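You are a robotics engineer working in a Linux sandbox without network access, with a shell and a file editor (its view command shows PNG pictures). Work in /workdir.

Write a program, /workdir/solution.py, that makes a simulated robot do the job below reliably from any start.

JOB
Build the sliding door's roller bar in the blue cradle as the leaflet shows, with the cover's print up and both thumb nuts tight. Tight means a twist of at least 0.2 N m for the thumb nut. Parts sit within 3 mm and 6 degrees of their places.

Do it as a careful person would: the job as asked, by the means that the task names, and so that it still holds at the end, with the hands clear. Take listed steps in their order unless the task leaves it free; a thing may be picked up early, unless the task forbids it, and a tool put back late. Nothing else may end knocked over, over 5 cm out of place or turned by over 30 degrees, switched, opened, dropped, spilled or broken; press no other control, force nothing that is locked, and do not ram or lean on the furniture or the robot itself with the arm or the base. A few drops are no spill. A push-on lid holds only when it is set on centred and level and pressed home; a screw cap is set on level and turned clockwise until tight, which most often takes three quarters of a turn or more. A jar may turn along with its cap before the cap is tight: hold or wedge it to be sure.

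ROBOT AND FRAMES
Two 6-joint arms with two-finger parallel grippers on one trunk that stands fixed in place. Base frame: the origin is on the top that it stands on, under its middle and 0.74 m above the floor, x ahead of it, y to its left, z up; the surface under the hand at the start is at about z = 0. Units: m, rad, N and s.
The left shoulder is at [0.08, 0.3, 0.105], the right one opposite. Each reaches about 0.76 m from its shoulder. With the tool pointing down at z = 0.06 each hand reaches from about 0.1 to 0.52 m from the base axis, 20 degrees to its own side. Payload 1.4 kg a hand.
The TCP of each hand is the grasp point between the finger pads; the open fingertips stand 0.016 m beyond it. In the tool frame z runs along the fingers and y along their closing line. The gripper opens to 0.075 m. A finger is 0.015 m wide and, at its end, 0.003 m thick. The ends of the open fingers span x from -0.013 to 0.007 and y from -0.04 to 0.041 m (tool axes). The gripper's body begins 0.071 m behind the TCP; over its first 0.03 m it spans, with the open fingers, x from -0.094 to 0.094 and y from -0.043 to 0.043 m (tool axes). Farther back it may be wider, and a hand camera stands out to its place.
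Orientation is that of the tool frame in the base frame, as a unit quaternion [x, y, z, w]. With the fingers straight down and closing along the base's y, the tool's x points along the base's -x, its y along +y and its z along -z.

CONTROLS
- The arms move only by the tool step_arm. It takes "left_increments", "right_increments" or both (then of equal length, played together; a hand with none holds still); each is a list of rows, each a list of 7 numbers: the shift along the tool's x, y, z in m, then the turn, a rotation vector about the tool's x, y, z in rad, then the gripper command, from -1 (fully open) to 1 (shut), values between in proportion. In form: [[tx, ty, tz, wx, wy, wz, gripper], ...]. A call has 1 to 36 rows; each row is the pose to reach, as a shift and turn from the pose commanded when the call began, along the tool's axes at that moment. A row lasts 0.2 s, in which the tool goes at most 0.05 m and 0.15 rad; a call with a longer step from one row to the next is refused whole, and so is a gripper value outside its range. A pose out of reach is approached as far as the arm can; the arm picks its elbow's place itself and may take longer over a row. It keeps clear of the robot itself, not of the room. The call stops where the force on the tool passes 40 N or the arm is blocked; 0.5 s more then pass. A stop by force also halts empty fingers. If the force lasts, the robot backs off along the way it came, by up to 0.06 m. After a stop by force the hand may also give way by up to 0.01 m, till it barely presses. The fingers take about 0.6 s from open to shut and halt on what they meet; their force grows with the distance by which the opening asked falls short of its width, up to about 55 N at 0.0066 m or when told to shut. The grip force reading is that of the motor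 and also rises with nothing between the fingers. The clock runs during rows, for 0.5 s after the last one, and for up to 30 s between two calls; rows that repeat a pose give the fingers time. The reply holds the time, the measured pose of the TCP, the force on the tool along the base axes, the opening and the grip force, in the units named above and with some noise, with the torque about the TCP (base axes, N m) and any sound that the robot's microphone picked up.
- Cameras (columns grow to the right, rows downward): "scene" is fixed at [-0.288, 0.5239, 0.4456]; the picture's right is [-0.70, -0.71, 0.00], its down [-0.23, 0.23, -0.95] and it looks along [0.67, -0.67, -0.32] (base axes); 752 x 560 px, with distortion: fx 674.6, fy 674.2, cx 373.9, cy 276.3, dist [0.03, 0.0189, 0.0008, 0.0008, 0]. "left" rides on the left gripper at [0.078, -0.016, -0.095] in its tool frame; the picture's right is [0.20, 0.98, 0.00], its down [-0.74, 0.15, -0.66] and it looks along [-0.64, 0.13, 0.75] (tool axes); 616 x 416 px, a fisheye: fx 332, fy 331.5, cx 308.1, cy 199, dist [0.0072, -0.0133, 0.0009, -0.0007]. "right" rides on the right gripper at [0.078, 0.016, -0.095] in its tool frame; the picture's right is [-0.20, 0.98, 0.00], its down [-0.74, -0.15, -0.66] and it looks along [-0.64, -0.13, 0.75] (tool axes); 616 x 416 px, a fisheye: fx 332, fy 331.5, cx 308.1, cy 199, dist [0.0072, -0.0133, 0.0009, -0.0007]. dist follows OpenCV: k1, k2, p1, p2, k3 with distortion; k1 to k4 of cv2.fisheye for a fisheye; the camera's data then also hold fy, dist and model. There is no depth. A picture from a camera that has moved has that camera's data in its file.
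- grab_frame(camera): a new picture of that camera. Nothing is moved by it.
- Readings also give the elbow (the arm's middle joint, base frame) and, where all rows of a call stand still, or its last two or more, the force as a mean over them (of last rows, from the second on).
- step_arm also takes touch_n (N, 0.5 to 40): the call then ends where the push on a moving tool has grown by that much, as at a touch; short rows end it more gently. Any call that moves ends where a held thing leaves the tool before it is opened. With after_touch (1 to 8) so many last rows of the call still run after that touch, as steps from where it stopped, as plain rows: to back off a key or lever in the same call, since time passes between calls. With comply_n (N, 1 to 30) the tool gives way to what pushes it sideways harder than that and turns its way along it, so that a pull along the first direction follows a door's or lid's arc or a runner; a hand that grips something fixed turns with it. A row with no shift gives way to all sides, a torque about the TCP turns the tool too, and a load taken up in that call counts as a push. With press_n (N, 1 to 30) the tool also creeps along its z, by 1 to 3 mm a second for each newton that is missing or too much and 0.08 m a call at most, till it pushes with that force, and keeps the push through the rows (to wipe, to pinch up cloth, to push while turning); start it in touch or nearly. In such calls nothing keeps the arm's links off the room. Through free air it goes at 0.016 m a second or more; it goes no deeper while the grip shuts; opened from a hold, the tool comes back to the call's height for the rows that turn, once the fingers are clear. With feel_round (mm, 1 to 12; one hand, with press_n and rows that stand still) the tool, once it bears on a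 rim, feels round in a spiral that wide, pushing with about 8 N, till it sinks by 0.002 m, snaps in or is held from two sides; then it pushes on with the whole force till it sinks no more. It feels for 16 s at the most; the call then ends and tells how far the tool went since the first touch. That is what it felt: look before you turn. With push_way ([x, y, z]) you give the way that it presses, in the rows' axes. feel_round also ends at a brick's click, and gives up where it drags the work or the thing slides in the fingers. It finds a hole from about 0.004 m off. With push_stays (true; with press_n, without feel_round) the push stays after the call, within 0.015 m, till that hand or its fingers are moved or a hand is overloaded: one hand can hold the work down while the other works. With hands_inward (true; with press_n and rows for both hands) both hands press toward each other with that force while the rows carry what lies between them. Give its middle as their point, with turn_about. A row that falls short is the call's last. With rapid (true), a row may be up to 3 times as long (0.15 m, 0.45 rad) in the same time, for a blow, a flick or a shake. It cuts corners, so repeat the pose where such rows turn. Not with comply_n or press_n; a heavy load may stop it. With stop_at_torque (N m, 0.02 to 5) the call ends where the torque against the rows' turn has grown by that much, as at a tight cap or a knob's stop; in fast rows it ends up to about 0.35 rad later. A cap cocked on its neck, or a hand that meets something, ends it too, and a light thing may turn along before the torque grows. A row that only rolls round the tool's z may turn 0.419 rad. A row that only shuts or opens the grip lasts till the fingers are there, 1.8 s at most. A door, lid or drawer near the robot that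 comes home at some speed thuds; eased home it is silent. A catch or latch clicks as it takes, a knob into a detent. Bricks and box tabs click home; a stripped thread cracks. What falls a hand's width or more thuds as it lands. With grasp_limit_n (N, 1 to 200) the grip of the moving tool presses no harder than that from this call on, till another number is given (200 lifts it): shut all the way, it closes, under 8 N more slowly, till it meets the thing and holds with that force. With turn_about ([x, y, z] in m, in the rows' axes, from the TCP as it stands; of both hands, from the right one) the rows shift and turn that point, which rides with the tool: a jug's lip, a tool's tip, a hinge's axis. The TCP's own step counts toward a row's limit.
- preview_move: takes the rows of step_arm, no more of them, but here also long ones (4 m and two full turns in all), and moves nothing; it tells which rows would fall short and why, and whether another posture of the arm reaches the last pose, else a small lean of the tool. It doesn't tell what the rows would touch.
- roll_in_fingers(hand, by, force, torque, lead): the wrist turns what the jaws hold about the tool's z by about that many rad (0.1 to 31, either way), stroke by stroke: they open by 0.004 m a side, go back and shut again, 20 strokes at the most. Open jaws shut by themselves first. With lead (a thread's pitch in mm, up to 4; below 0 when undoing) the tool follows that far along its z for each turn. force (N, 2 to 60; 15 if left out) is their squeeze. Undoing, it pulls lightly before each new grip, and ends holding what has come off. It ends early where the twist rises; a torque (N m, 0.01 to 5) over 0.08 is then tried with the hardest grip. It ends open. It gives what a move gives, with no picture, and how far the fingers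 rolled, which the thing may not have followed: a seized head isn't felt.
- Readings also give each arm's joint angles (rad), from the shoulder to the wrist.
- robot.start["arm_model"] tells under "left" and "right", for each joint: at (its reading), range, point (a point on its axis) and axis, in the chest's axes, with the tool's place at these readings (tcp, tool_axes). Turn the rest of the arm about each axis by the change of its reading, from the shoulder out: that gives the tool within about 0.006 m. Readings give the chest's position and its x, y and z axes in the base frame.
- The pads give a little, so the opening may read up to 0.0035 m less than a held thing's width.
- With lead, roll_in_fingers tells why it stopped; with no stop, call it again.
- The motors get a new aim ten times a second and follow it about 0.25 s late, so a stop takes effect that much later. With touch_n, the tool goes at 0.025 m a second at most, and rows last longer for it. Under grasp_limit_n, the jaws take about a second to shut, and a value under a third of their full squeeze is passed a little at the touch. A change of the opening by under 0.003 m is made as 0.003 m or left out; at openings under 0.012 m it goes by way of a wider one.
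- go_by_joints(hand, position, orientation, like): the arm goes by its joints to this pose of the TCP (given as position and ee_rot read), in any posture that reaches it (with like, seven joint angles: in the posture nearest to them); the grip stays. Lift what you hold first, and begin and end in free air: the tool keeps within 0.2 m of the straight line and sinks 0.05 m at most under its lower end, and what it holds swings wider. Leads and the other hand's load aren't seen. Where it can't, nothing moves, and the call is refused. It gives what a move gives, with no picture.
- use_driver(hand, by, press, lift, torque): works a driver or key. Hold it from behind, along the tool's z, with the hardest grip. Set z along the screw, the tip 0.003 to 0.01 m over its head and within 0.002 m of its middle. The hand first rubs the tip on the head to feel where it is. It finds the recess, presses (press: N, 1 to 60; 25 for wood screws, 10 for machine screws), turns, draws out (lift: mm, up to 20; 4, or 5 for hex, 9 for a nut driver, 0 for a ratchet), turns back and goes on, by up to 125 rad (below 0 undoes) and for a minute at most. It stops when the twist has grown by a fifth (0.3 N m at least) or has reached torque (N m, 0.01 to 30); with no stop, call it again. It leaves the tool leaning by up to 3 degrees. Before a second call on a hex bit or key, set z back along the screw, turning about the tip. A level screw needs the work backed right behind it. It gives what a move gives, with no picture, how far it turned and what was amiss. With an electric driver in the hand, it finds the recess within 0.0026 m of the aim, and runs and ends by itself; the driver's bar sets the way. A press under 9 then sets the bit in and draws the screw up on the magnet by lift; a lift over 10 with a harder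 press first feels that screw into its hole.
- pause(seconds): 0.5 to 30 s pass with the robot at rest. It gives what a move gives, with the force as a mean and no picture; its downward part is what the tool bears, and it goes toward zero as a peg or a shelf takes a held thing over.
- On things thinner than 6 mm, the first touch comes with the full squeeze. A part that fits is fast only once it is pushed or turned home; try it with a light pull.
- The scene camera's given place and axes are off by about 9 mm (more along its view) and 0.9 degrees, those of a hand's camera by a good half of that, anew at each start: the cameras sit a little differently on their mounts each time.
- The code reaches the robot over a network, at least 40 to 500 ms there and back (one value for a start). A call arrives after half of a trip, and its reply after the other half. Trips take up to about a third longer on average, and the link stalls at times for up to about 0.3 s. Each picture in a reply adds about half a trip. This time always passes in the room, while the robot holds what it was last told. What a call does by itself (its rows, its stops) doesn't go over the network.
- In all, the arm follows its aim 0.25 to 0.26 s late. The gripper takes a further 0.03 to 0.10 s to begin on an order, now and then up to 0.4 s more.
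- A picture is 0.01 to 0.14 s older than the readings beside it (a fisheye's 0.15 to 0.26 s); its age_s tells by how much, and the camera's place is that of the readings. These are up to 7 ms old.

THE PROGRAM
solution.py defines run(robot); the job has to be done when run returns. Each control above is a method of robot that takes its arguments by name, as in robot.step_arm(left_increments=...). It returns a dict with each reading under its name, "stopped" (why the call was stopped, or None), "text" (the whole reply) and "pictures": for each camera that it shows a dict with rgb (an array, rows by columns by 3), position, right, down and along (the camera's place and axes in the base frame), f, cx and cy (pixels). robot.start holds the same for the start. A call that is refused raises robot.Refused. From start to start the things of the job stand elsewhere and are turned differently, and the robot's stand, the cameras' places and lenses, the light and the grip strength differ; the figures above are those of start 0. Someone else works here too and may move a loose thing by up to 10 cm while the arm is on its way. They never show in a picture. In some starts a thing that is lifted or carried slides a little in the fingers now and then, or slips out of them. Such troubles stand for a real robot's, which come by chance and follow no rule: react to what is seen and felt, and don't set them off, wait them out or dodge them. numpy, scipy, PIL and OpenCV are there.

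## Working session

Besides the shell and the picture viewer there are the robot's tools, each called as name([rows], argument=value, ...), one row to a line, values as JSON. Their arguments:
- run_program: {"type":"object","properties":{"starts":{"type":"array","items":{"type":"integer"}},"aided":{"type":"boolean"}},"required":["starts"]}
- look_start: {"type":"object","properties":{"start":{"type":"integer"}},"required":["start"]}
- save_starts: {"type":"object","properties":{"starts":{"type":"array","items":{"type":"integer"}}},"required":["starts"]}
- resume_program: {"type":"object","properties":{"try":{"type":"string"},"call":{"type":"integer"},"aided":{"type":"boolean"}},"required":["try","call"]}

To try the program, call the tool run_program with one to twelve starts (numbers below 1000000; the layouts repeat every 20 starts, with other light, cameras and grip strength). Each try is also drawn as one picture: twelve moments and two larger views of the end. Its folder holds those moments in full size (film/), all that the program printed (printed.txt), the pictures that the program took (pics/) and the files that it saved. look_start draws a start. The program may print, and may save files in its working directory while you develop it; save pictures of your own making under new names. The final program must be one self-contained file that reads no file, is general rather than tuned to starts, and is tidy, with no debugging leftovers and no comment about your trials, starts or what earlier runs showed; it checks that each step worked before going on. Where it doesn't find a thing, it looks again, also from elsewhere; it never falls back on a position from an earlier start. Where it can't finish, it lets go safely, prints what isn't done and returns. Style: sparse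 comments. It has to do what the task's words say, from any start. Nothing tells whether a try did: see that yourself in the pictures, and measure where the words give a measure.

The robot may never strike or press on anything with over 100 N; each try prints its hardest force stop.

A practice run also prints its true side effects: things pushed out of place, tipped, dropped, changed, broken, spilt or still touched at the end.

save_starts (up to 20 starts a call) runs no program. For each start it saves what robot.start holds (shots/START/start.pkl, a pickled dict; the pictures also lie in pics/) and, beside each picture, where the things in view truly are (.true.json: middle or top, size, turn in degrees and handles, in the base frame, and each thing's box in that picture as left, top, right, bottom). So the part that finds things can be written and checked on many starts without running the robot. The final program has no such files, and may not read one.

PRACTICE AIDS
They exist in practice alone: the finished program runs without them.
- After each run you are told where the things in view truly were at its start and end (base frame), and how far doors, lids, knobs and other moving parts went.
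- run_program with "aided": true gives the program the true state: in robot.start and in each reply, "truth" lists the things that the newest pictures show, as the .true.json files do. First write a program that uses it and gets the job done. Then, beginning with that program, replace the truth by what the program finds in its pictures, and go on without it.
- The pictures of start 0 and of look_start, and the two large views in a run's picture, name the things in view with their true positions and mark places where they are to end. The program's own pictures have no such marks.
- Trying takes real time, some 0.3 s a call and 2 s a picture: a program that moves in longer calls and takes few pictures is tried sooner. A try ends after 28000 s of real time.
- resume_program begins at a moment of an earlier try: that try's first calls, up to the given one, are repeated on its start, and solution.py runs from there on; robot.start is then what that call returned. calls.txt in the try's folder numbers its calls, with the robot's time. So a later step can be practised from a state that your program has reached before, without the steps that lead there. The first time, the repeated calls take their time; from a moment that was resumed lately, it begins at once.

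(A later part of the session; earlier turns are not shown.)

View /tmp/sc0.png

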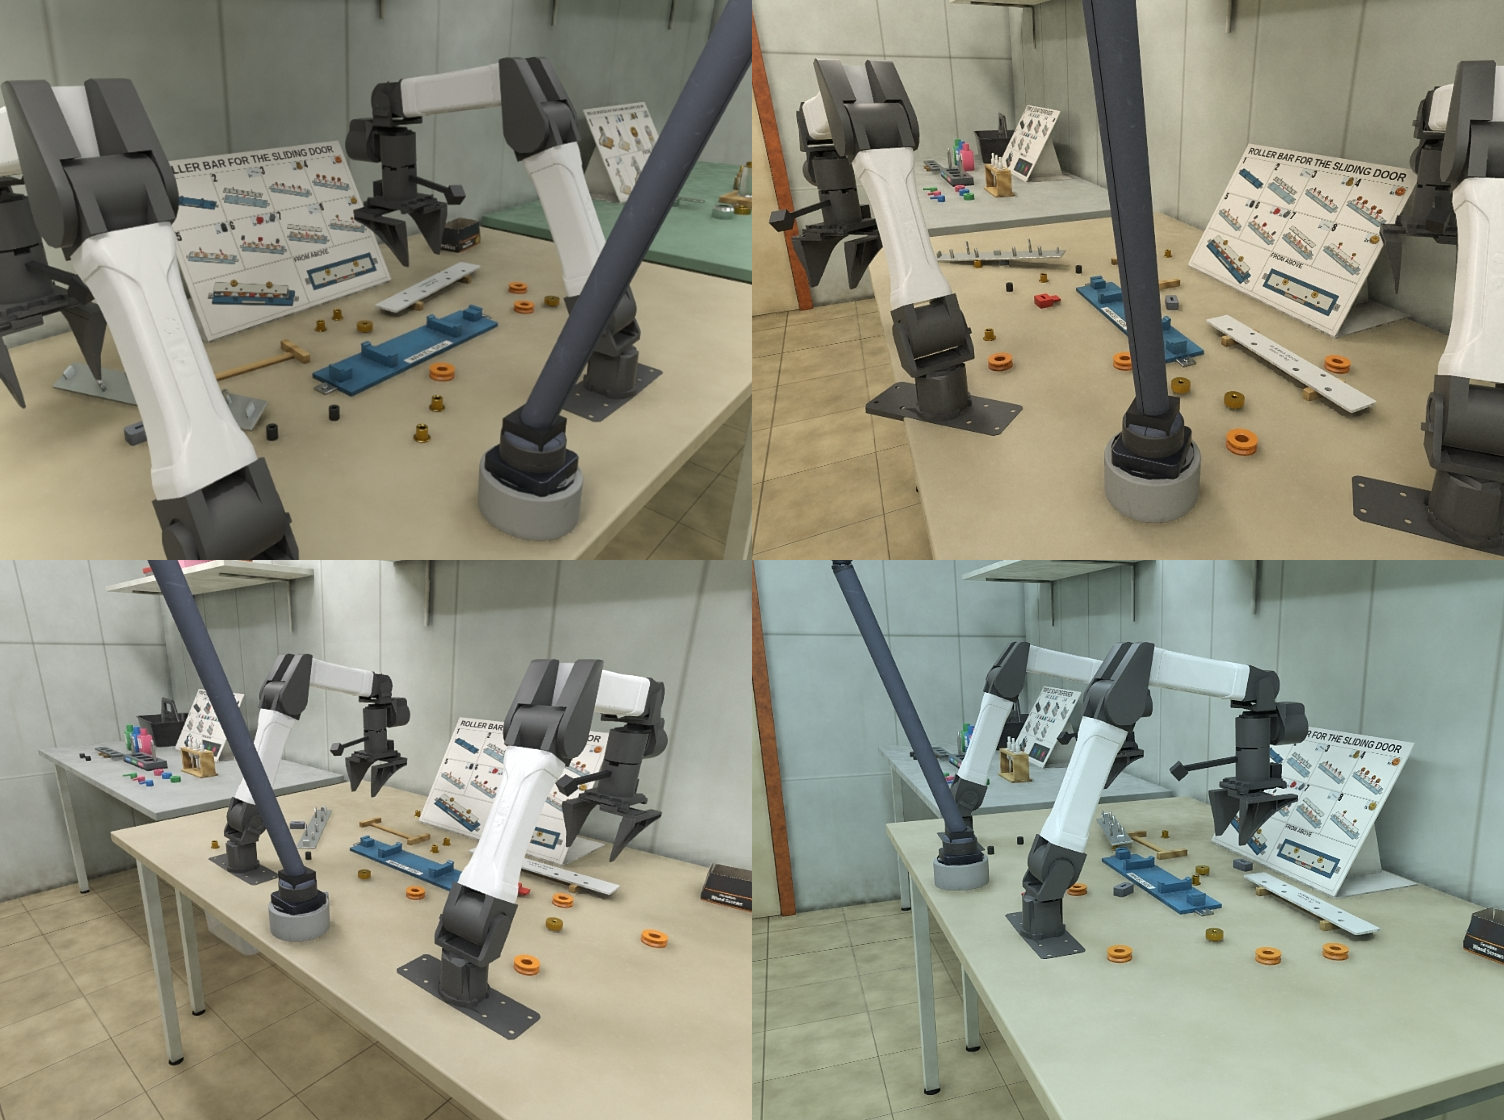

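View /tmp/sc1.png

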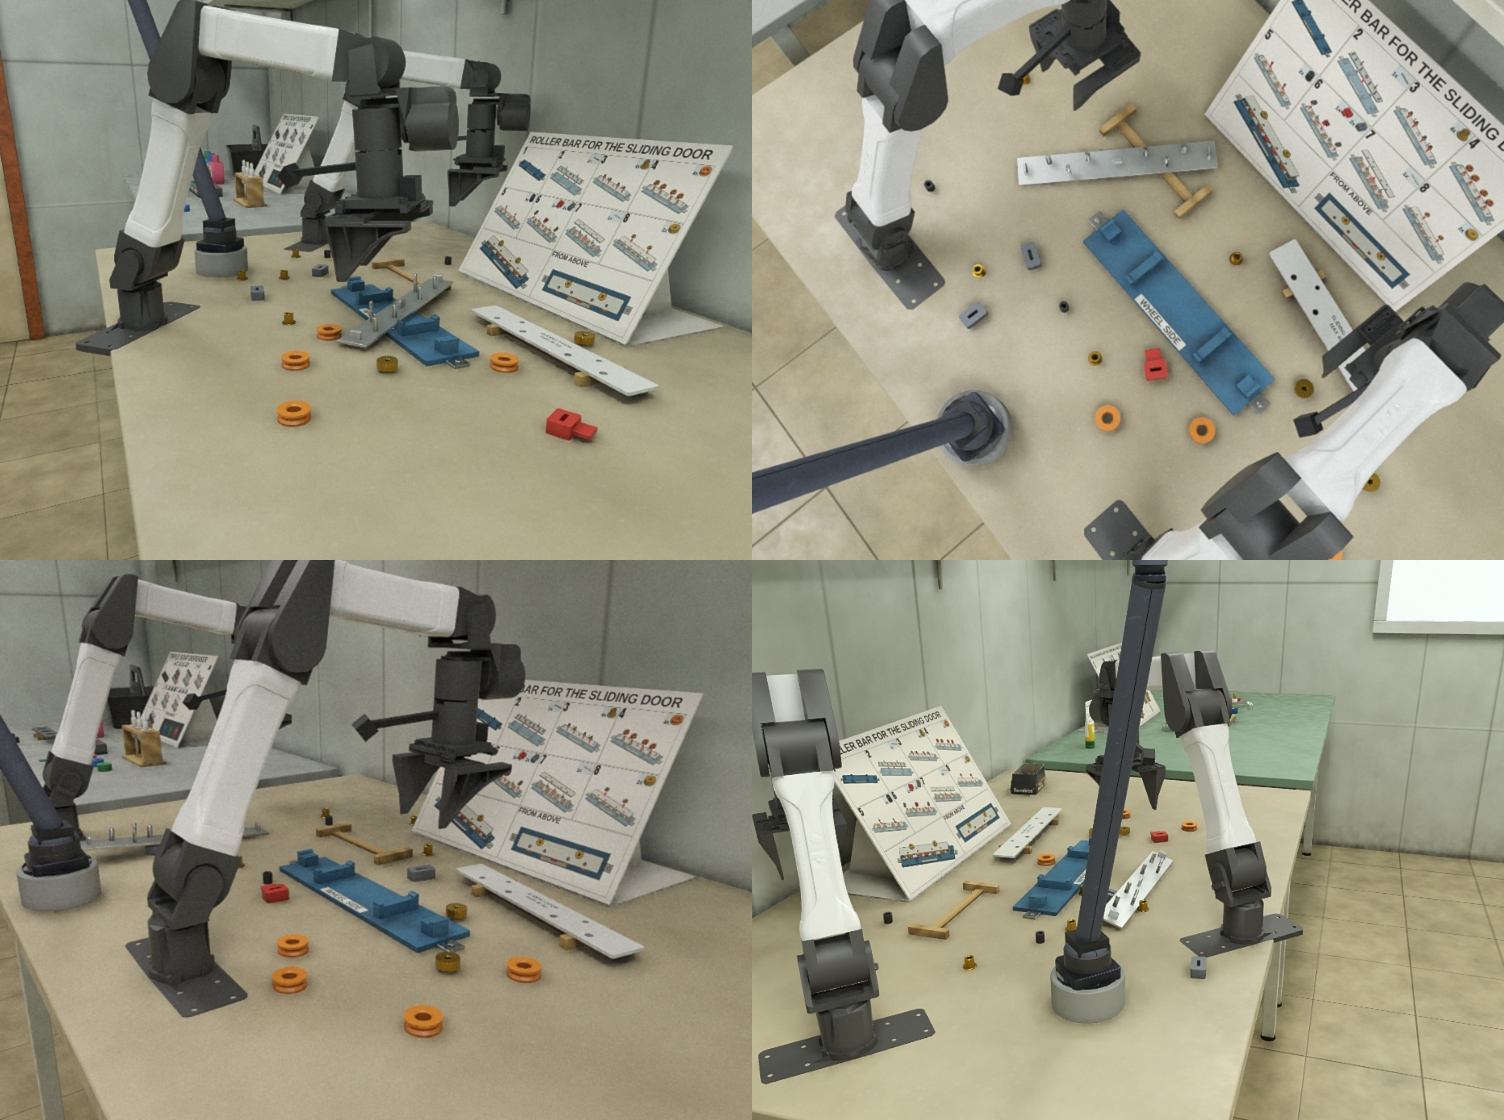

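View /tmp/sc2.png

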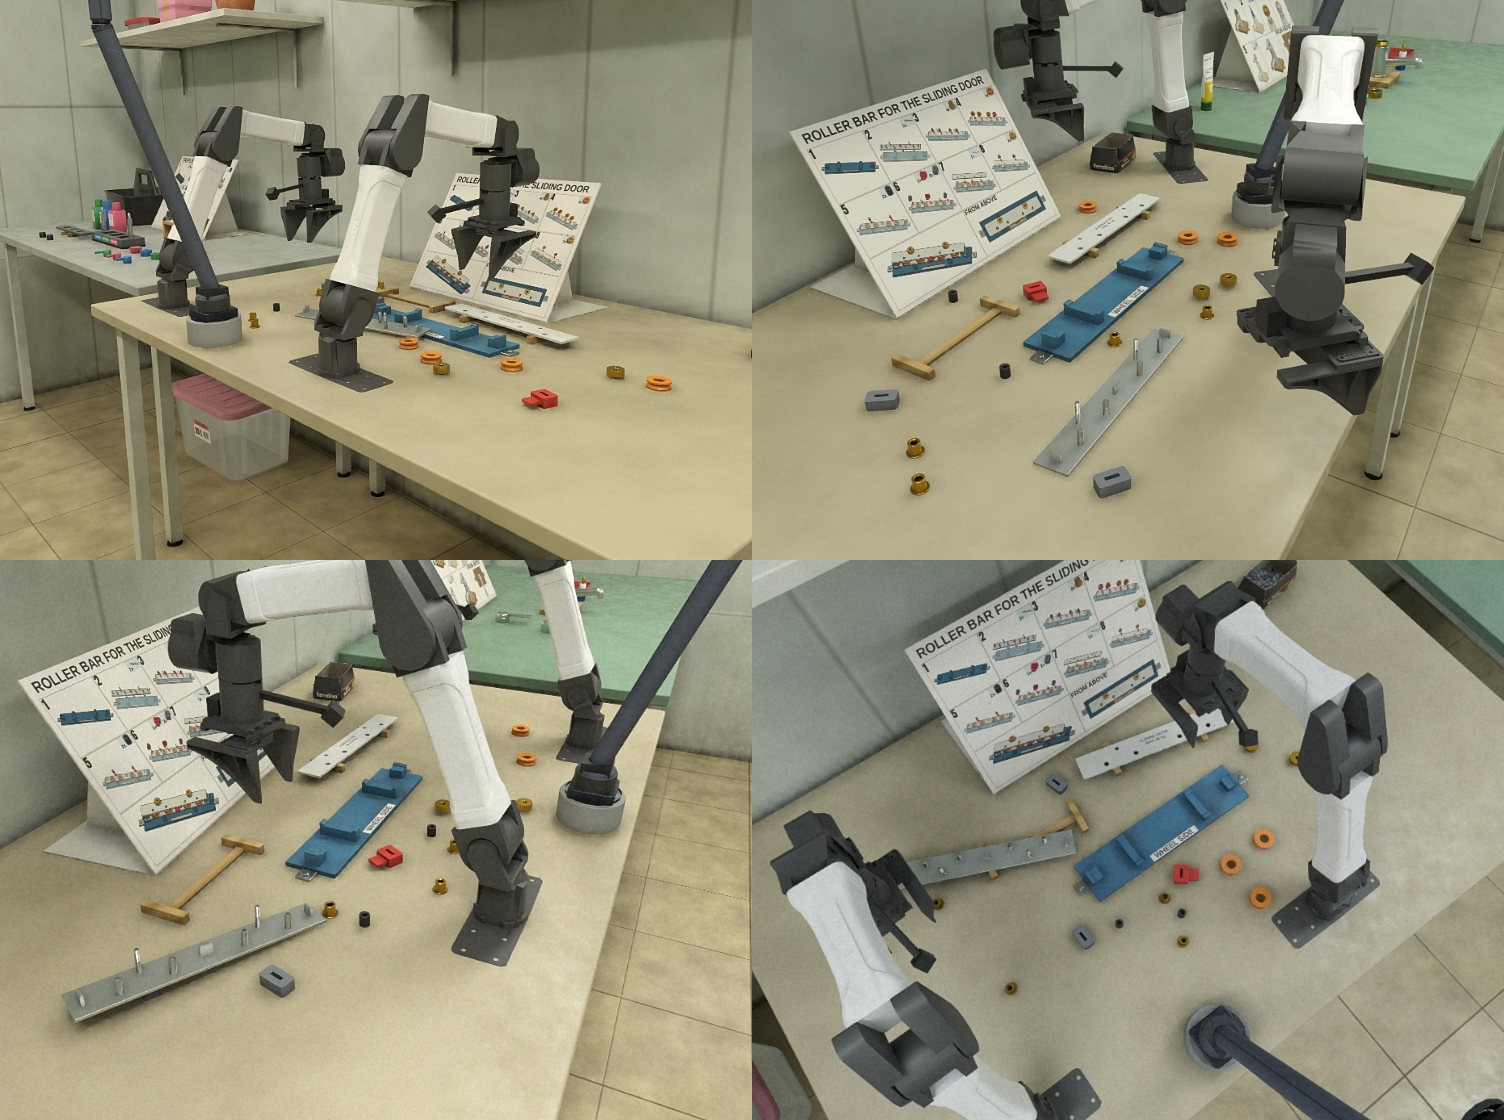

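View /tmp/sc3.png

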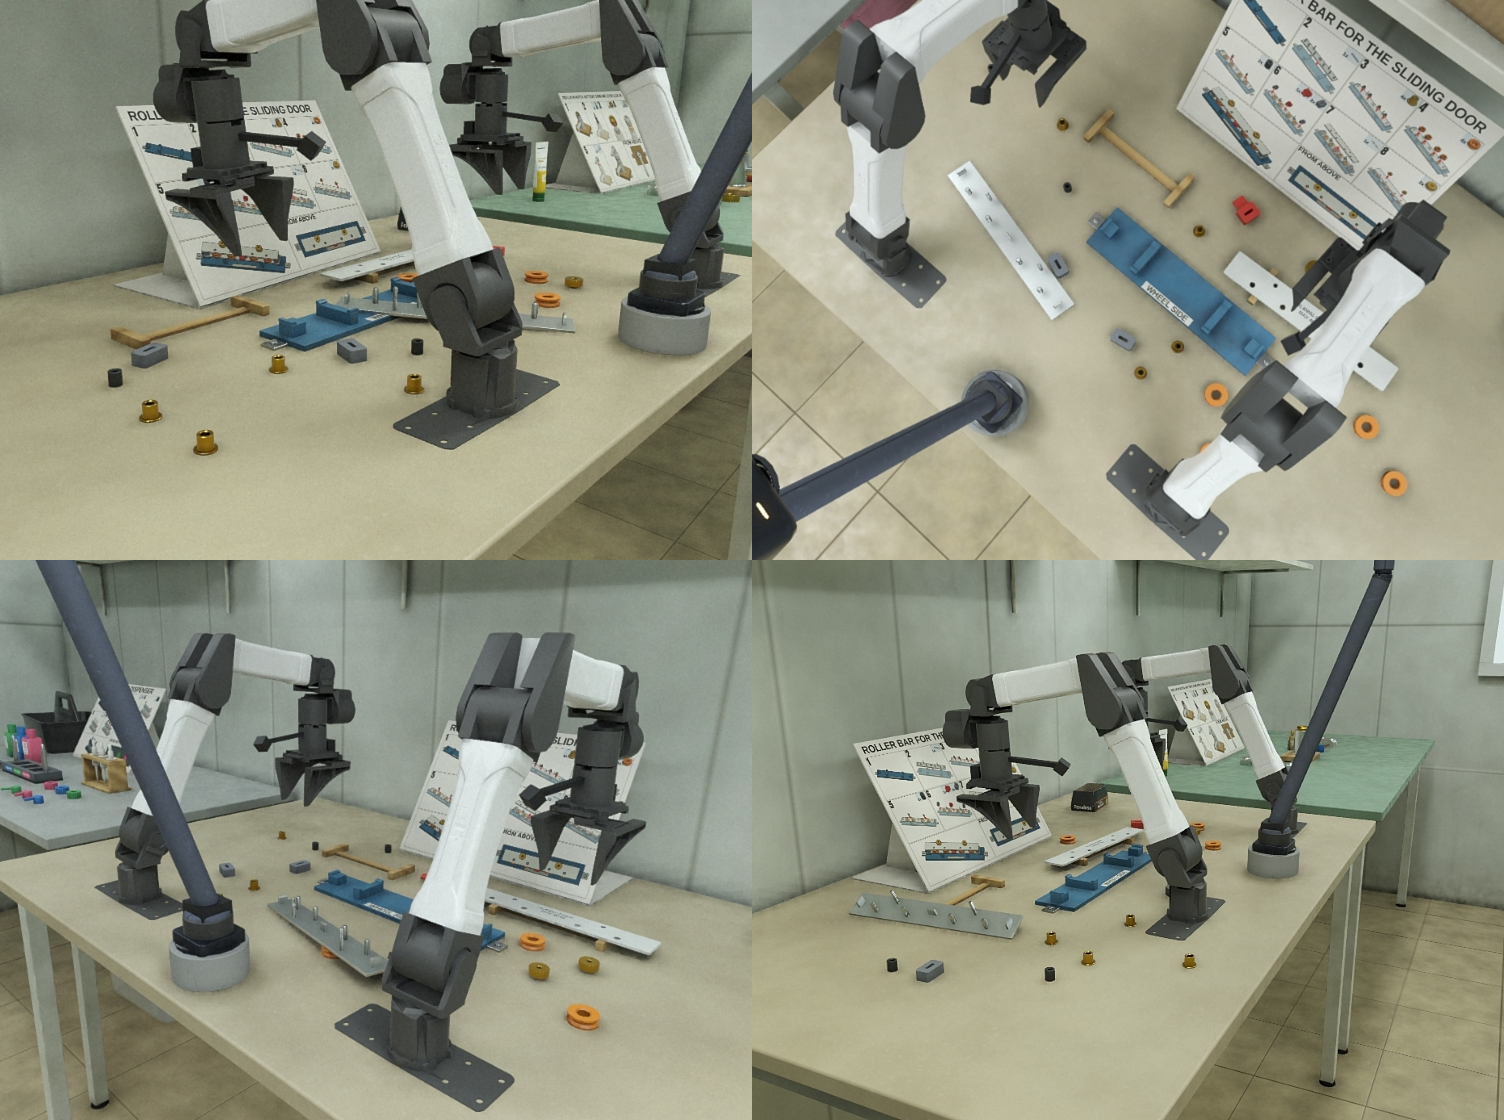

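View /tmp/sc4.png

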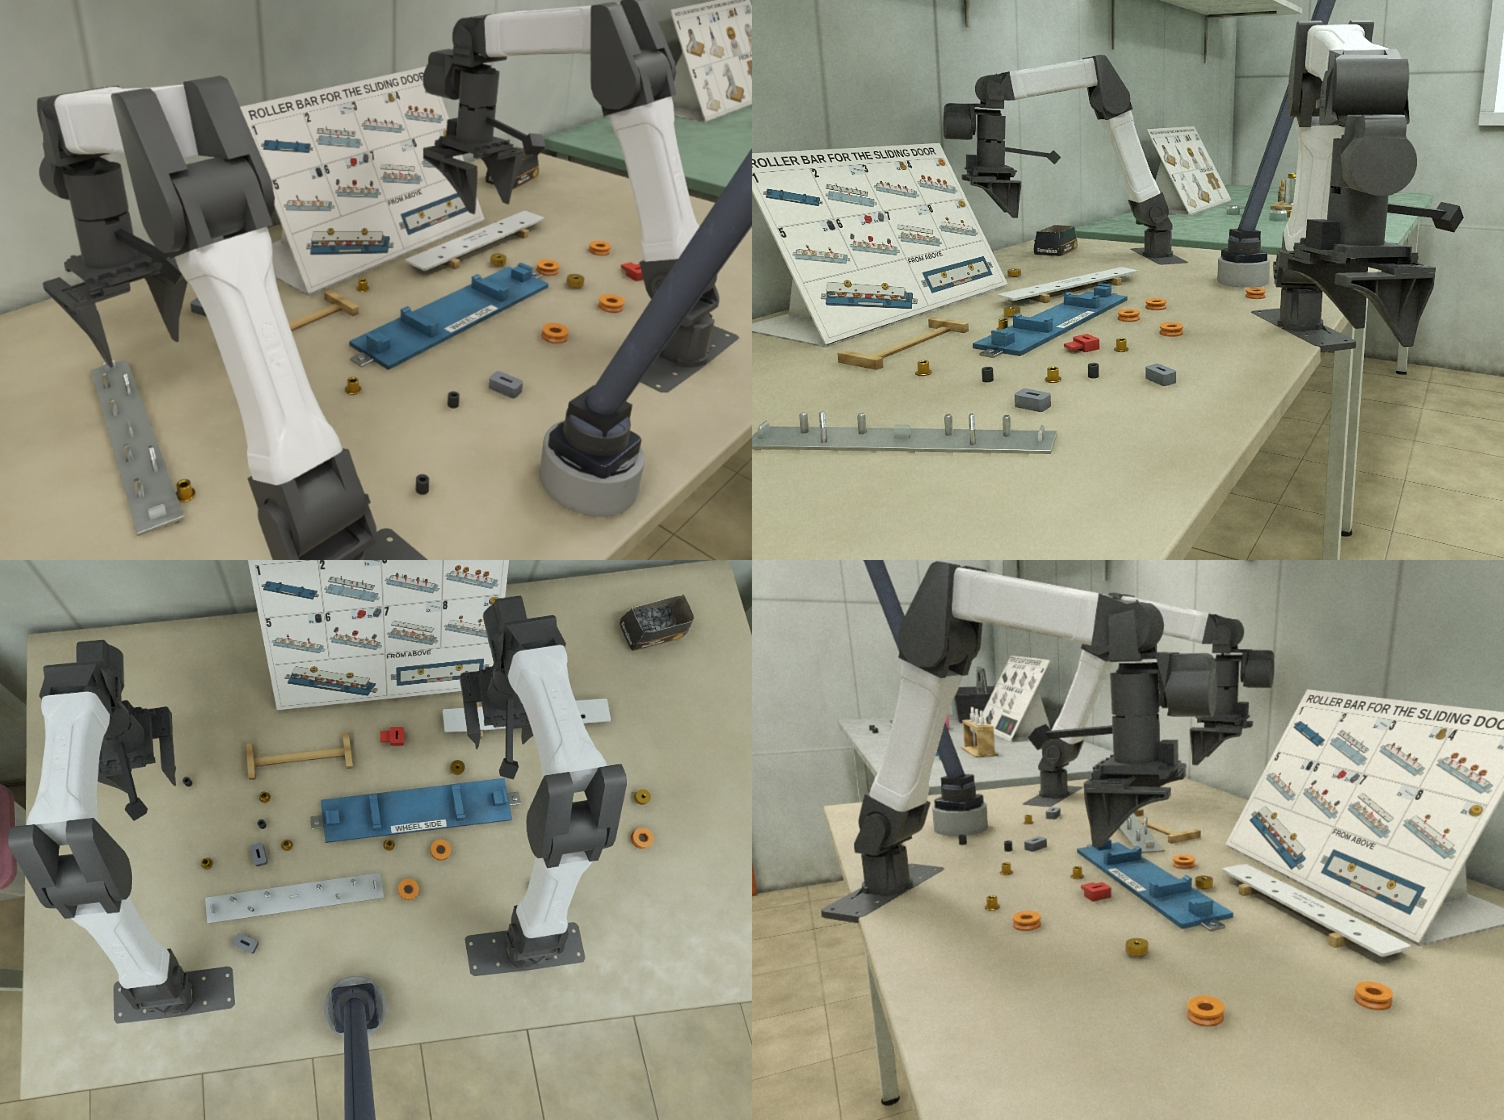

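```bash
cd /workdir; cat > /tmp/t.py <<'E'
import json,glob,pickle
ab={'axle plate':'AX','cover plate':'CV','end buffer':'bf','flanged bush':'bu','grooved wheel':'wh','spacer sleeve':'sp','thumb nut':'nu','track guide':'gd'}
for s in range(20):
    th={}
    for c in ['scene','left','right']:
        for t in json.load(open(f'shots/{s}/pics/000_{c}.true.json'))['things']:
            th[(t['name'],tuple(t['centre']))]=t
    o=''
    for k in sorted(th):
        t=th[k]
        if t['name'] in('axle plate','cover plate') or t['name'] not in ab:
            o+=f" {ab.get(t['name'],t['name'])}{t['centre']} y{t['yaw']:.0f} t{t['tilt']} z{t['foot_top_z']}"
    d=pickle.load(open(f'shots/{s}/start.pkl','rb'))
    print(s,o, d['left_position'], d['right_position'])
E
python3 /tmp/t.py
```

```text
0  AX[0.462, 0.161, 0.025] y23 t22 z[0.0, 0.051] CV[0.476, -0.42, 0.016] y-81 t0 z[0.014, 0.018] [0.3972, 0.2937, 0.1072] [0.3978, -0.2947, 0.1243]
1  AX[0.604, 0.542, 0.033] y-81 t6 z[0.0, 0.065] CV[0.322, -0.104, 0.016] y-133 t0 z[0.014, 0.018] [0.194, 0.6227, 0.093] [0.3982, -0.2948, 0.1258]
2  AX[0.334, 0.41, 0.018] y45 t0 z[0.0, 0.036] CV[0.485, -0.15, 0.016] y-87 t0 z[0.014, 0.018] plate rest[0.454, 0.242, 0.007] y-91 t0 z[0.0, 0.014] [0.398, 0.2935, 0.1171] [0.3972, -0.2941, 0.1243]
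3  AX[0.397, 0.214, 0.029] y74 t8 z[0.0, 0.058] CV[0.494, -0.38, 0.016] y-91 t0 z[0.014, 0.018] [0.3963, 0.2938, 0.118] [0.3972, -0.2947, 0.1252]
4  AX[0.413, -0.131, 0.029] y82 t2 z[0.005, 0.052] CV[0.643, -0.205, 0.016] y-45 t0 z[0.014, 0.018] [0.397, 0.2943, 0.1277] [0.397, -0.2939, 0.1255]
5  AX[0.412, 0.184, 0.022] y145 t2 z[0.0, 0.044] CV[0.48, -0.232, 0.016] y-102 t0 z[0.014, 0.018] [0.3979, 0.2931, 0.1174] [0.3976, -0.2944, 0.1249]
6  AX[0.212, 0.131, 0.031] y178 t5 z[0.0, 0.062] CV[0.48, -0.42, 0.016] y-98 t0 z[0.014, 0.018] [0.3972, 0.2945, 0.1173] [0.3971, -0.2935, 0.1247]
7  AX[0.28, -0.239, 0.026] y133 t20 z[0.0, 0.052] CV[0.645, -0.167, 0.016] y-41 t0 z[0.014, 0.018] [0.3951, 0.2943, 0.1179] [0.3977, -0.2938, 0.1239]
8  AX[0.256, -0.111, 0.023] y102 t5 z[0.0, 0.046] CV[0.442, -0.329, 0.016] y-95 t0 z[0.014, 0.018] [0.3976, 0.2949, 0.1195] [0.3969, -0.2933, 0.1256]
9  AX[0.385, 0.456, 0.018] y-132 t0 z[0.0, 0.036] CV[0.29, -0.007, 0.016] y-135 t0 z[0.014, 0.018] [0.1884, 0.6298, 0.1137] [0.2987, -0.2428, 0.1269]
10  AX[0.347, 0.535, 0.029] y-118 t4 z[0.0, 0.057] CV[0.46, -0.081, 0.016] y-93 t0 z[0.014, 0.018] [0.3972, 0.2931, 0.1177] [0.3972, -0.2952, 0.1251]
11  AX[0.468, 0.136, 0.032] y66 t0 z[0.014, 0.05] CV[0.481, -0.246, 0.016] y-103 t0 z[0.014, 0.018] [0.3966, 0.2939, 0.1169] [0.3972, -0.2941, 0.1245]
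12  AX[0.233, 0.106, 0.024] y31 t2 z[0.0, 0.048] CV[0.46, -0.05, 0.016] y-90 t0 z[0.014, 0.018] [0.3968, 0.2934, 0.1167] [0.3973, -0.2945, 0.1244]
13  AX[0.212, 0.171, 0.018] y-103 t0 z[0.0, 0.036] CV[0.426, -0.29, 0.016] y-87 t0 z[0.014, 0.018] [0.3979, 0.2936, 0.1094] [0.3967, -0.2941, 0.1238]
14  AX[0.17, -0.033, 0.028] y75 t4 z[0.0, 0.056] CV[0.46, -0.25, 0.016] y-90 t0 z[0.014, 0.018] plate rest[0.46, -0.25, 0.007] y-90 t0 z[0.0, 0.014] [0.3977, 0.2936, 0.1251] [0.3972, -0.294, 0.1247]
15  AX[0.423, 0.52, 0.027] y-174 t31 z[0.0, 0.055] CV[0.373, 0.045, 0.016] y-96 t0 z[0.014, 0.018] [0.3965, 0.293, 0.1174] [0.3971, -0.2945, 0.1246]
16  AX[0.39, 0.328, 0.019] y165 t2 z[0.0, 0.038] CV[0.464, -0.352, 0.016] y-90 t0 z[0.014, 0.018] [0.398, 0.2948, 0.1117] [0.3974, -0.294, 0.1242]
17  AX[0.668, 0.528, 0.018] y-22 t0 z[0.0, 0.036] CV[0.335, -0.036, 0.016] y-153 t0 z[0.014, 0.018] [0.1882, 0.6302, 0.1133] [0.3972, -0.2948, 0.1255]
18  AX[0.198, 0.084, 0.018] y91 t0 z[0.0, 0.036] CV[0.484, -0.38, 0.016] y-93 t0 z[0.014, 0.018] [0.3969, 0.2938, 0.1173] [0.3977, -0.2943, 0.1248]
19  AX[0.301, 0.104, 0.028] y-57 t4 z[0.0, 0.056] CV[0.643, -0.205, 0.016] y-45 t0 z[0.014, 0.018] [0.3974, 0.2939, 0.1172] [0.3972, -0.294, 0.1253]
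```

look_start(start=18)

```text
time: 0.0
left_position: [0.3969, 0.2938, 0.1173]
left_ee_rot: [-0.002, 1.0, -0.006, -0.004]
left_wrist_force: [-0.4, 0.7, -0.5]
left_ft_torque: [0.0, -0.04, 0.01]
left_grip_width: 0.0751
left_gripper_force: 0.1
left_joint angles: [0.01, 0.433, 0.0, 1.328, 1.388, 1.559, 0.016]
left_elbow: [0.1911, 0.299, 0.345]
right_position: [0.3977, -0.2943, 0.1248]
right_ee_rot: [0.002, 1.0, 0.007, -0.005]
right_wrist_force: [-0.3, 0.4, -0.2]
right_ft_torque: [0.0, -0.01, 0.0]
right_grip_width: 0.0751
right_gripper_force: 0.1
right_joint angles: [0.009, 0.442, 0.0, 1.288, 1.424, 1.557, 0.012]
right_elbow: [0.1928, -0.299, 0.3439]
chest position: [-0.0001, 0.0, 0.1049]
chest axes: [[1.0, 0.0, 0.0], [0.0, 1.0, 0.0], [0.0, 0.0, 1.0]]
pictures: runs/002_start18/pics/000_scene.png, runs/002_start18/pics/000_right.png, runs/002_start18/pics/000_left.png
```

View /workdir/runs/002_start18/pics/000_scene.png

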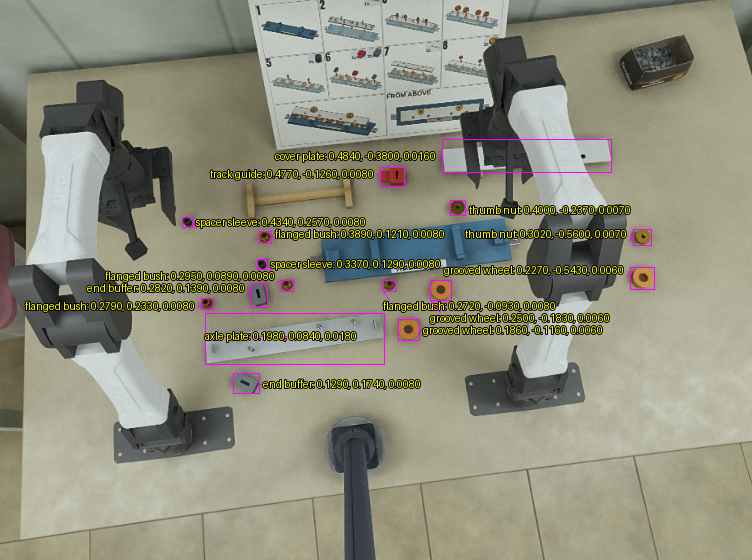

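```bash
mkdir -p /workdir/dev; cd /workdir/dev; cat > geo.py <<'E'
import numpy as np, cv2, json, pickle
from scipy.spatial.transform import Rotation as Rot
def rays(p, uv):
    uv=np.asarray(uv,float).reshape(-1,1,2)
    K=np.array([[p['f'],0,p['cx']],[0,p['fy'],p['cy']],[0,0,1]])
    if p['model']=='fisheye': n=cv2.fisheye.undistortPoints(uv,K,np.array(p['dist'],float))
    else: n=cv2.undistortPoints(uv,K,np.array(p['dist'],float))
    n=n.reshape(-1,2); d=np.c_[n,np.ones(len(n))]
    R=np.array([p['right'],p['down'],p['along']]).T
    d=d@R.T
    return d/np.linalg.norm(d,axis=1,keepdims=True)
def on_plane(p,uv,z=0):
    d=rays(p,uv); o=np.array(p['position'])
    return o+d*((z-o[2])/d[:,2])[:,None]
def proj(p,X):
    R=np.array([p['right'],p['down'],p['along']]).T
    c=(np.asarray(X,float).reshape(-1,3)-np.array(p['position']))@R
    K=np.array([[p['f'],0,p['cx']],[0,p['fy'],p['cy']],[0,0,1]])
    if p['model']=='fisheye': return cv2.fisheye.projectPoints(c.reshape(-1,1,3),np.zeros(3),np.zeros(3),K,np.array(p['dist'],float))[0].reshape(-1,2)
    return cv2.projectPoints(c.reshape(-1,1,3),np.zeros(3),np.zeros(3),K,np.array(p['dist'],float))[0].reshape(-1,2)
E
python3 - <<'E'
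from geo import *
d=pickle.load(open('../shots/18/start.pkl','rb'))
p=d['pictures']['scene']
print(on_plane(p,[(277,149),(490,133)],0))
print(on_plane(p,[(325,282),(511,260),(505,219),(321,240)],0.008))
for s in range(20):
    d=pickle.load(open(f'../shots/{s}/start.pkl','rb'))
    print(s,[ (round(d['pictures'][c]['f']),d['pictures'][c]['rgb'].shape[:2],d['pictures'][c]['model']) for c in d['pictures']], np.round(d['pictures']['scene']['position'],2))
    for c in ['left','right']:
        p=d['pictures'][c]; R=Rot.from_quat(d[c+'_ee_rot']).as_matrix()
        print('     ',c,np.round(R.T@(p['position']-np.array(d[c+'_position'])),4),np.round(R.T@p['along'],3),np.round(R.T@p['right'],3),p['cx'],p['cy'],p['dist'])
E
```

```text
[[ 0.55113956  0.08595475  0.        ]
 [ 0.53235563 -0.31455183  0.        ]]
[[ 0.28238776  0.02444934  0.008     ]
 [ 0.28029345 -0.30665576  0.008     ]
 [ 0.35738609 -0.3099206   0.008     ]
 [ 0.36034813  0.02314098  0.008     ]]
0 [(675, (560, 752), 'radial'), (332, (416, 616), 'fisheye'), (332, (416, 616), 'fisheye')] [-0.29  0.52  0.45]
      left [ 0.0767 -0.0163 -0.0951] [-0.644  0.132  0.753] [0.203 0.979 0.002] 308.1 199.0 [ 0.0072 -0.0133  0.0009 -0.0007]
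      right [ 0.0774  0.0159 -0.0949] [-0.643 -0.134  0.754] [-0.203  0.979  0.001] 308.1 199.0 [ 0.0072 -0.0133  0.0009 -0.0007]
1 [(574, (560, 752), 'radial'), (332, (416, 616), 'fisheye'), (332, (416, 616), 'fisheye')] [-0.48 -0.13  0.41]
      left [ 0.0766 -0.0162 -0.095 ] [-0.644  0.133  0.754] [0.204 0.979 0.002] 308.1 199.0 [ 0.0072 -0.0133  0.0009 -0.0007]
      right [ 0.078   0.016  -0.0947] [-0.645 -0.132  0.753] [-0.202  0.979 -0.001] 308.1 199.0 [ 0.0072 -0.0133  0.0009 -0.0007]
2 [(533, (560, 752), 'radial'), (332, (416, 616), 'fisheye'), (332, (416, 616), 'fisheye')] [-0.44 -0.68  0.45]
      left [ 0.077  -0.016  -0.0949] [-0.643  0.134  0.754] [ 0.204  0.979 -0.   ] 308.1 199.0 [ 0.0072 -0.0133  0.0009 -0.0007]
      right [ 0.0777  0.016  -0.0947] [-0.643 -0.131  0.755] [-0.2    0.98  -0.001] 308.1 199.0 [ 0.0072 -0.0133  0.0009 -0.0007]
3 [(749, (560, 752), 'radial'), (332, (416, 616), 'fisheye'), (332, (416, 616), 'fisheye')] [-0.26 -1.34  0.43]
      left [ 0.0766 -0.0164 -0.0948] [-0.643  0.132  0.754] [0.202 0.979 0.001] 308.1 199.0 [ 0.0072 -0.0133  0.0009 -0.0007]
      right [ 0.0777  0.0159 -0.0946] [-0.643 -0.132  0.755] [-0.202  0.979 -0.   ] 308.1 199.0 [ 0.0072 -0.0133  0.0009 -0.0007]
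4 [(629, (560, 752), 'radial'), (332, (416, 616), 'fisheye'), (332, (416, 616), 'fisheye')] [ 0.68 -1.01  0.32]
      left [ 0.0771 -0.0162 -0.095 ] [-0.644  0.133  0.754] [ 0.202  0.98  -0.001] 308.1 199.0 [ 0.0072 -0.0133  0.0009 -0.0007]
      right [ 0.0763  0.0157 -0.0934] [-0.642 -0.132  0.755] [-0.202  0.979 -0.001] 308.1 199.0 [ 0.0072 -0.0133  0.0009 -0.0007]
5 [(749, (560, 752), 'radial'), (332, (416, 616), 'fisheye'), (332, (416, 616), 'fisheye')] [ 0.11 -0.19  1.08]
      left [ 0.0766 -0.0162 -0.095 ] [-0.642  0.135  0.755] [ 0.204  0.979 -0.001] 308.1 199.0 [ 0.0072 -0.0133  0.0009 -0.0007]
      right [ 0.0779  0.0161 -0.0949] [-0.642 -0.132  0.755] [-0.201  0.98   0.   ] 308.1 199.0 [ 0.0072 -0.0133  0.0009 -0.0007]
6 [(703, (560, 752), 'radial'), (332, (416, 616), 'fisheye'), (332, (416, 616), 'fisheye')] [-0.16 -0.99  0.36]
      left [ 0.0768 -0.0164 -0.0948] [-0.644  0.133  0.753] [0.204 0.979 0.002] 308.1 199.0 [ 0.0072 -0.0133  0.0009 -0.0007]
      right [ 0.0776  0.016  -0.0947] [-0.645 -0.132  0.753] [-0.2   0.98  0.  ] 308.1 199.0 [ 0.0072 -0.0133  0.0009 -0.0007]
7 [(749, (560, 752), 'radial'), (332, (416, 616), 'fisheye'), (332, (416, 616), 'fisheye')] [-0.8   0.37  0.56]
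      left [ 0.0769 -0.0163 -0.0948] [-0.642  0.133  0.755] [0.204 0.979 0.001] 308.1 199.0 [ 0.0072 -0.0133  0.0009 -0.0007]
      right [ 0.0777  0.0161 -0.095 ] [-0.642 -0.133  0.755] [-0.202  0.979  0.   ] 308.1 199.0 [ 0.0072 -0.0133  0.0009 -0.0007]
8 [(749, (560, 752), 'radial'), (332, (416, 616), 'fisheye'), (332, (416, 616), 'fisheye')] [-0.64 -1.24  0.41]
      left [ 0.0767 -0.0162 -0.0951] [-0.644  0.132  0.754] [0.202 0.979 0.001] 308.1 199.0 [ 0.0072 -0.0133  0.0009 -0.0007]
      right [ 0.0778  0.016  -0.0947] [-0.642 -0.135  0.755] [-0.203  0.979  0.002] 308.1 199.0 [ 0.0072 -0.0133  0.0009 -0.0007]
9 [(749, (560, 752), 'radial'), (332, (416, 616), 'fisheye'), (332, (416, 616), 'fisheye')] [0.56 1.2  0.59]
      left [ 0.0765 -0.0162 -0.0954] [-0.641  0.132  0.756] [0.203 0.979 0.001] 308.1 199.0 [ 0.0072 -0.0133  0.0009 -0.0007]
      right [ 0.0778  0.0158 -0.0947] [-0.642 -0.134  0.755] [-0.204  0.979 -0.   ] 308.1 199.0 [ 0.0072 -0.0133  0.0009 -0.0007]
10 [(695, (560, 752), 'radial'), (332, (416, 616), 'fisheye'), (332, (416, 616), 'fisheye')] [-0.09  1.02  0.54]
      left [ 0.0769 -0.0163 -0.0946] [-0.643  0.134  0.754] [0.205 0.979 0.001] 308.1 199.0 [ 0.0072 -0.0133  0.0009 -0.0007]
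      right [ 0.0777  0.0161 -0.0949] [-0.643 -0.132  0.755] [-0.2   0.98  0.  ] 308.1 199.0 [ 0.0072 -0.0133  0.0009 -0.0007]
11 [(600, (560, 752), 'radial'), (332, (416, 616), 'fisheye'), (332, (416, 616), 'fisheye')] [0.05 0.14 1.05]
      left [ 0.0766 -0.0163 -0.095 ] [-0.643  0.134  0.754] [ 0.203  0.979 -0.   ] 308.1 199.0 [ 0.0072 -0.0133  0.0009 -0.0007]
      right [ 0.0777  0.016  -0.0947] [-0.643 -0.133  0.754] [-0.203  0.979 -0.001] 308.1 199.0 [ 0.0072 -0.0133  0.0009 -0.0007]
12 [(749, (560, 752), 'radial'), (332, (416, 616), 'fisheye'), (332, (416, 616), 'fisheye')] [-0.31  0.88  0.32]
      left [ 0.0767 -0.016  -0.095 ] [-0.643  0.132  0.755] [0.202 0.979 0.001] 308.1 199.0 [ 0.0072 -0.0133  0.0009 -0.0007]
      right [ 0.0779  0.016  -0.0947] [-0.643 -0.133  0.754] [-0.203  0.979 -0.   ] 308.1 199.0 [ 0.0072 -0.0133  0.0009 -0.0007]
13 [(713, (560, 752), 'radial'), (332, (416, 616), 'fisheye'), (332, (416, 616), 'fisheye')] [ 0.1  -0.18  1.14]
      left [ 0.0769 -0.0162 -0.0947] [-0.644  0.134  0.753] [ 0.203  0.979 -0.001] 308.1 199.0 [ 0.0072 -0.0133  0.0009 -0.0007]
      right [ 0.0776  0.0163 -0.0948] [-0.643 -0.133  0.754] [-0.203  0.979 -0.001] 308.1 199.0 [ 0.0072 -0.0133  0.0009 -0.0007]
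14 [(624, (560, 752), 'radial'), (332, (416, 616), 'fisheye'), (332, (416, 616), 'fisheye')] [-0.4  -0.64  0.41]
      left [ 0.077  -0.016  -0.0949] [-0.643  0.133  0.754] [0.204 0.979 0.001] 308.1 199.0 [ 0.0072 -0.0133  0.0009 -0.0007]
      right [ 0.0779  0.0161 -0.0949] [-0.643 -0.132  0.754] [-0.202  0.98  -0.   ] 308.1 199.0 [ 0.0072 -0.0133  0.0009 -0.0007]
15 [(749, (560, 752), 'radial'), (332, (416, 616), 'fisheye'), (332, (416, 616), 'fisheye')] [-0.37  1.39  0.46]
      left [ 0.0766 -0.016  -0.0951] [-0.643  0.133  0.755] [0.203 0.979 0.   ] 308.1 199.0 [ 0.0072 -0.0133  0.0009 -0.0007]
      right [ 0.0781  0.0159 -0.0948] [-0.643 -0.132  0.755] [-0.203  0.979 -0.001] 308.1 199.0 [ 0.0072 -0.0133  0.0009 -0.0007]
16 [(749, (560, 752), 'radial'), (332, (416, 616), 'fisheye'), (332, (416, 616), 'fisheye')] [-0.32  0.59  0.57]
      left [ 0.0772 -0.0163 -0.0951] [-0.644  0.13   0.754] [0.201 0.979 0.004] 308.1 199.0 [ 0.0072 -0.0133  0.0009 -0.0007]
      right [ 0.0776  0.0157 -0.0947] [-0.644 -0.134  0.753] [-0.203  0.979  0.002] 308.1 199.0 [ 0.0072 -0.0133  0.0009 -0.0007]
17 [(749, (560, 752), 'radial'), (332, (416, 616), 'fisheye'), (332, (416, 616), 'fisheye')] [0.69 1.26 0.34]
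      left [ 0.0771 -0.0164 -0.0949] [-0.643  0.132  0.755] [0.204 0.979 0.002] 308.1 199.0 [ 0.0072 -0.0133  0.0009 -0.0007]
      right [ 0.0777  0.016  -0.0951] [-0.642 -0.133  0.755] [-0.202  0.98   0.001] 308.1 199.0 [ 0.0072 -0.0133  0.0009 -0.0007]
18 [(631, (560, 752), 'radial'), (332, (416, 616), 'fisheye'), (332, (416, 616), 'fisheye')] [ 0.   -0.03  1.08]
      left [ 0.0766 -0.0165 -0.0951] [-0.643  0.133  0.754] [ 0.203  0.979 -0.   ] 308.1 199.0 [ 0.0072 -0.0133  0.0009 -0.0007]
      right [ 0.078   0.0163 -0.0947] [-0.642 -0.134  0.755] [-0.202  0.979  0.001] 308.1 199.0 [ 0.0072 -0.0133  0.0009 -0.0007]
19 [(664, (560, 752), 'radial'), (332, (416, 616), 'fisheye'), (332, (416, 616), 'fisheye')] [ 0.66 -1.03  0.36]
      left [ 0.0767 -0.0158 -0.0951] [-0.643  0.134  0.754] [ 0.202  0.979 -0.001] 308.1 199.0 [ 0.0072 -0.0133  0.0009 -0.0007]
      right [ 0.0776  0.0163 -0.0948] [-0.642 -0.131  0.755] [-0.203  0.979 -0.003] 308.1 199.0 [ 0.0072 -0.0133  0.0009 -0.0007]
```

```bash
cd /workdir; cat > dev/exlib.py <<'E'
import numpy as np, cv2, time, pickle
from scipy.spatial.transform import Rotation as Rot
DOWN=np.array([[-1.,0,0],[0,1,0],[0,0,-1]])
def Rz(a): return Rot.from_rotvec([0,0,a]).as_matrix()
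def Ry(a): return Rot.from_rotvec([0,a,0]).as_matrix()
def Rx(a): return Rot.from_rotvec([a,0,0]).as_matrix()
class Arm:
    def __init__(s,robot,side):
        s.r=robot; s.side=side; s.g=-1; s.take(robot.start); s.cp=s.p.copy(); s.cR=s.R.copy()
    def take(s,d):
        s.d=d; s.p=np.array(d[s.side+'_position']); s.R=Rot.from_quat(d[s.side+'_ee_rot']).as_matrix()
    def go(s,p,R=None,g=None,v=0.04,w=0.12,hold=0,**kw):
        p=np.array(p,float); R=s.cR if R is None else R
        if g is not None: s.g=g
        dp=s.cR.T@(p-s.cp); rv=Rot.from_matrix(s.cR.T@R).as_rotvec()
        n=int(max(1,np.ceil(np.linalg.norm(dp)/v),np.ceil(np.linalg.norm(rv)/w)))
        assert n+hold<=36
        rows=[list(dp*k/n)+list(rv*k/n)+[s.g] for k in list(range(1,n+1))+[n]*hold]
        d=s.r.step_arm(**{s.side+'_increments':rows},**kw)
        s.take(d); s.cp=p; s.cR=R
        print(s.side,'t',d['time'],'cmd',np.round(p,4),'err mm',np.round((s.p-p)*1e3,1),'deg',np.round(np.degrees(Rot.from_matrix(s.R@R.T).as_rotvec()),1),'F',d[s.side+'_wrist_force'],'w',d[s.side+'_grip_width'],d['stopped'])
        return d
    def pic(s):
        d=s.r.grab_frame(camera=s.side); return d
E
cat dev/exlib.py > solution.py; cat >> solution.py <<'E'
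def run(robot):
    R=Arm(robot,'right'); L=Arm(robot,'left')
    print([m for m in dir(robot)])
    print(robot.start.keys())
    t=time.time()
    d=R.go([0.36,-0.25,0.2],DOWN)
    print(time.time()-t, d.keys(), d['pictures'].keys()); print(d['text'])
    for (x,y,z) in [(0.5,-0.22,0.22),(0.5,-0.11,0.22),(0.5,0.0,0.22),(0.55,0.0,0.29),(0.55,-0.11,0.29),(0.55,-0.22,0.29),(0.48,-0.22,0.15),(0.48,-0.11,0.15),(0.48,-0.01,0.15)]:
        R.go([x,y,z],Rz(0.2)@Ry(-0.7)@DOWN)
        t=time.time();d=R.pic(); print(time.time()-t)
    print(d.keys()); print(d['text'])
    R.go([0.3,-0.1,0.2],DOWN)
    for (x,y,z) in [(0.36,-0.22,0.1),(0.36,-0.14,0.1),(0.36,-0.04,0.1),(0.36,-0.04,0.06),(0.36,-0.14,0.06),(0.36,-0.24,0.06)]:
        R.go([x,y,z],Rz(0.2)@DOWN); R.pic()
    R.go([0.36,-0.3,0.2],DOWN)
    for (x,y,z) in [(0.25,0.19,0.1),(0.25,0.08,0.1),(0.25,0.0,0.1),(0.23,0.0,0.06),(0.23,0.08,0.06),(0.23,0.19,0.06)]:
        L.go([x,y,z],Rz(-0.2)@DOWN); L.pic()
E
```

```text
(no output)
```

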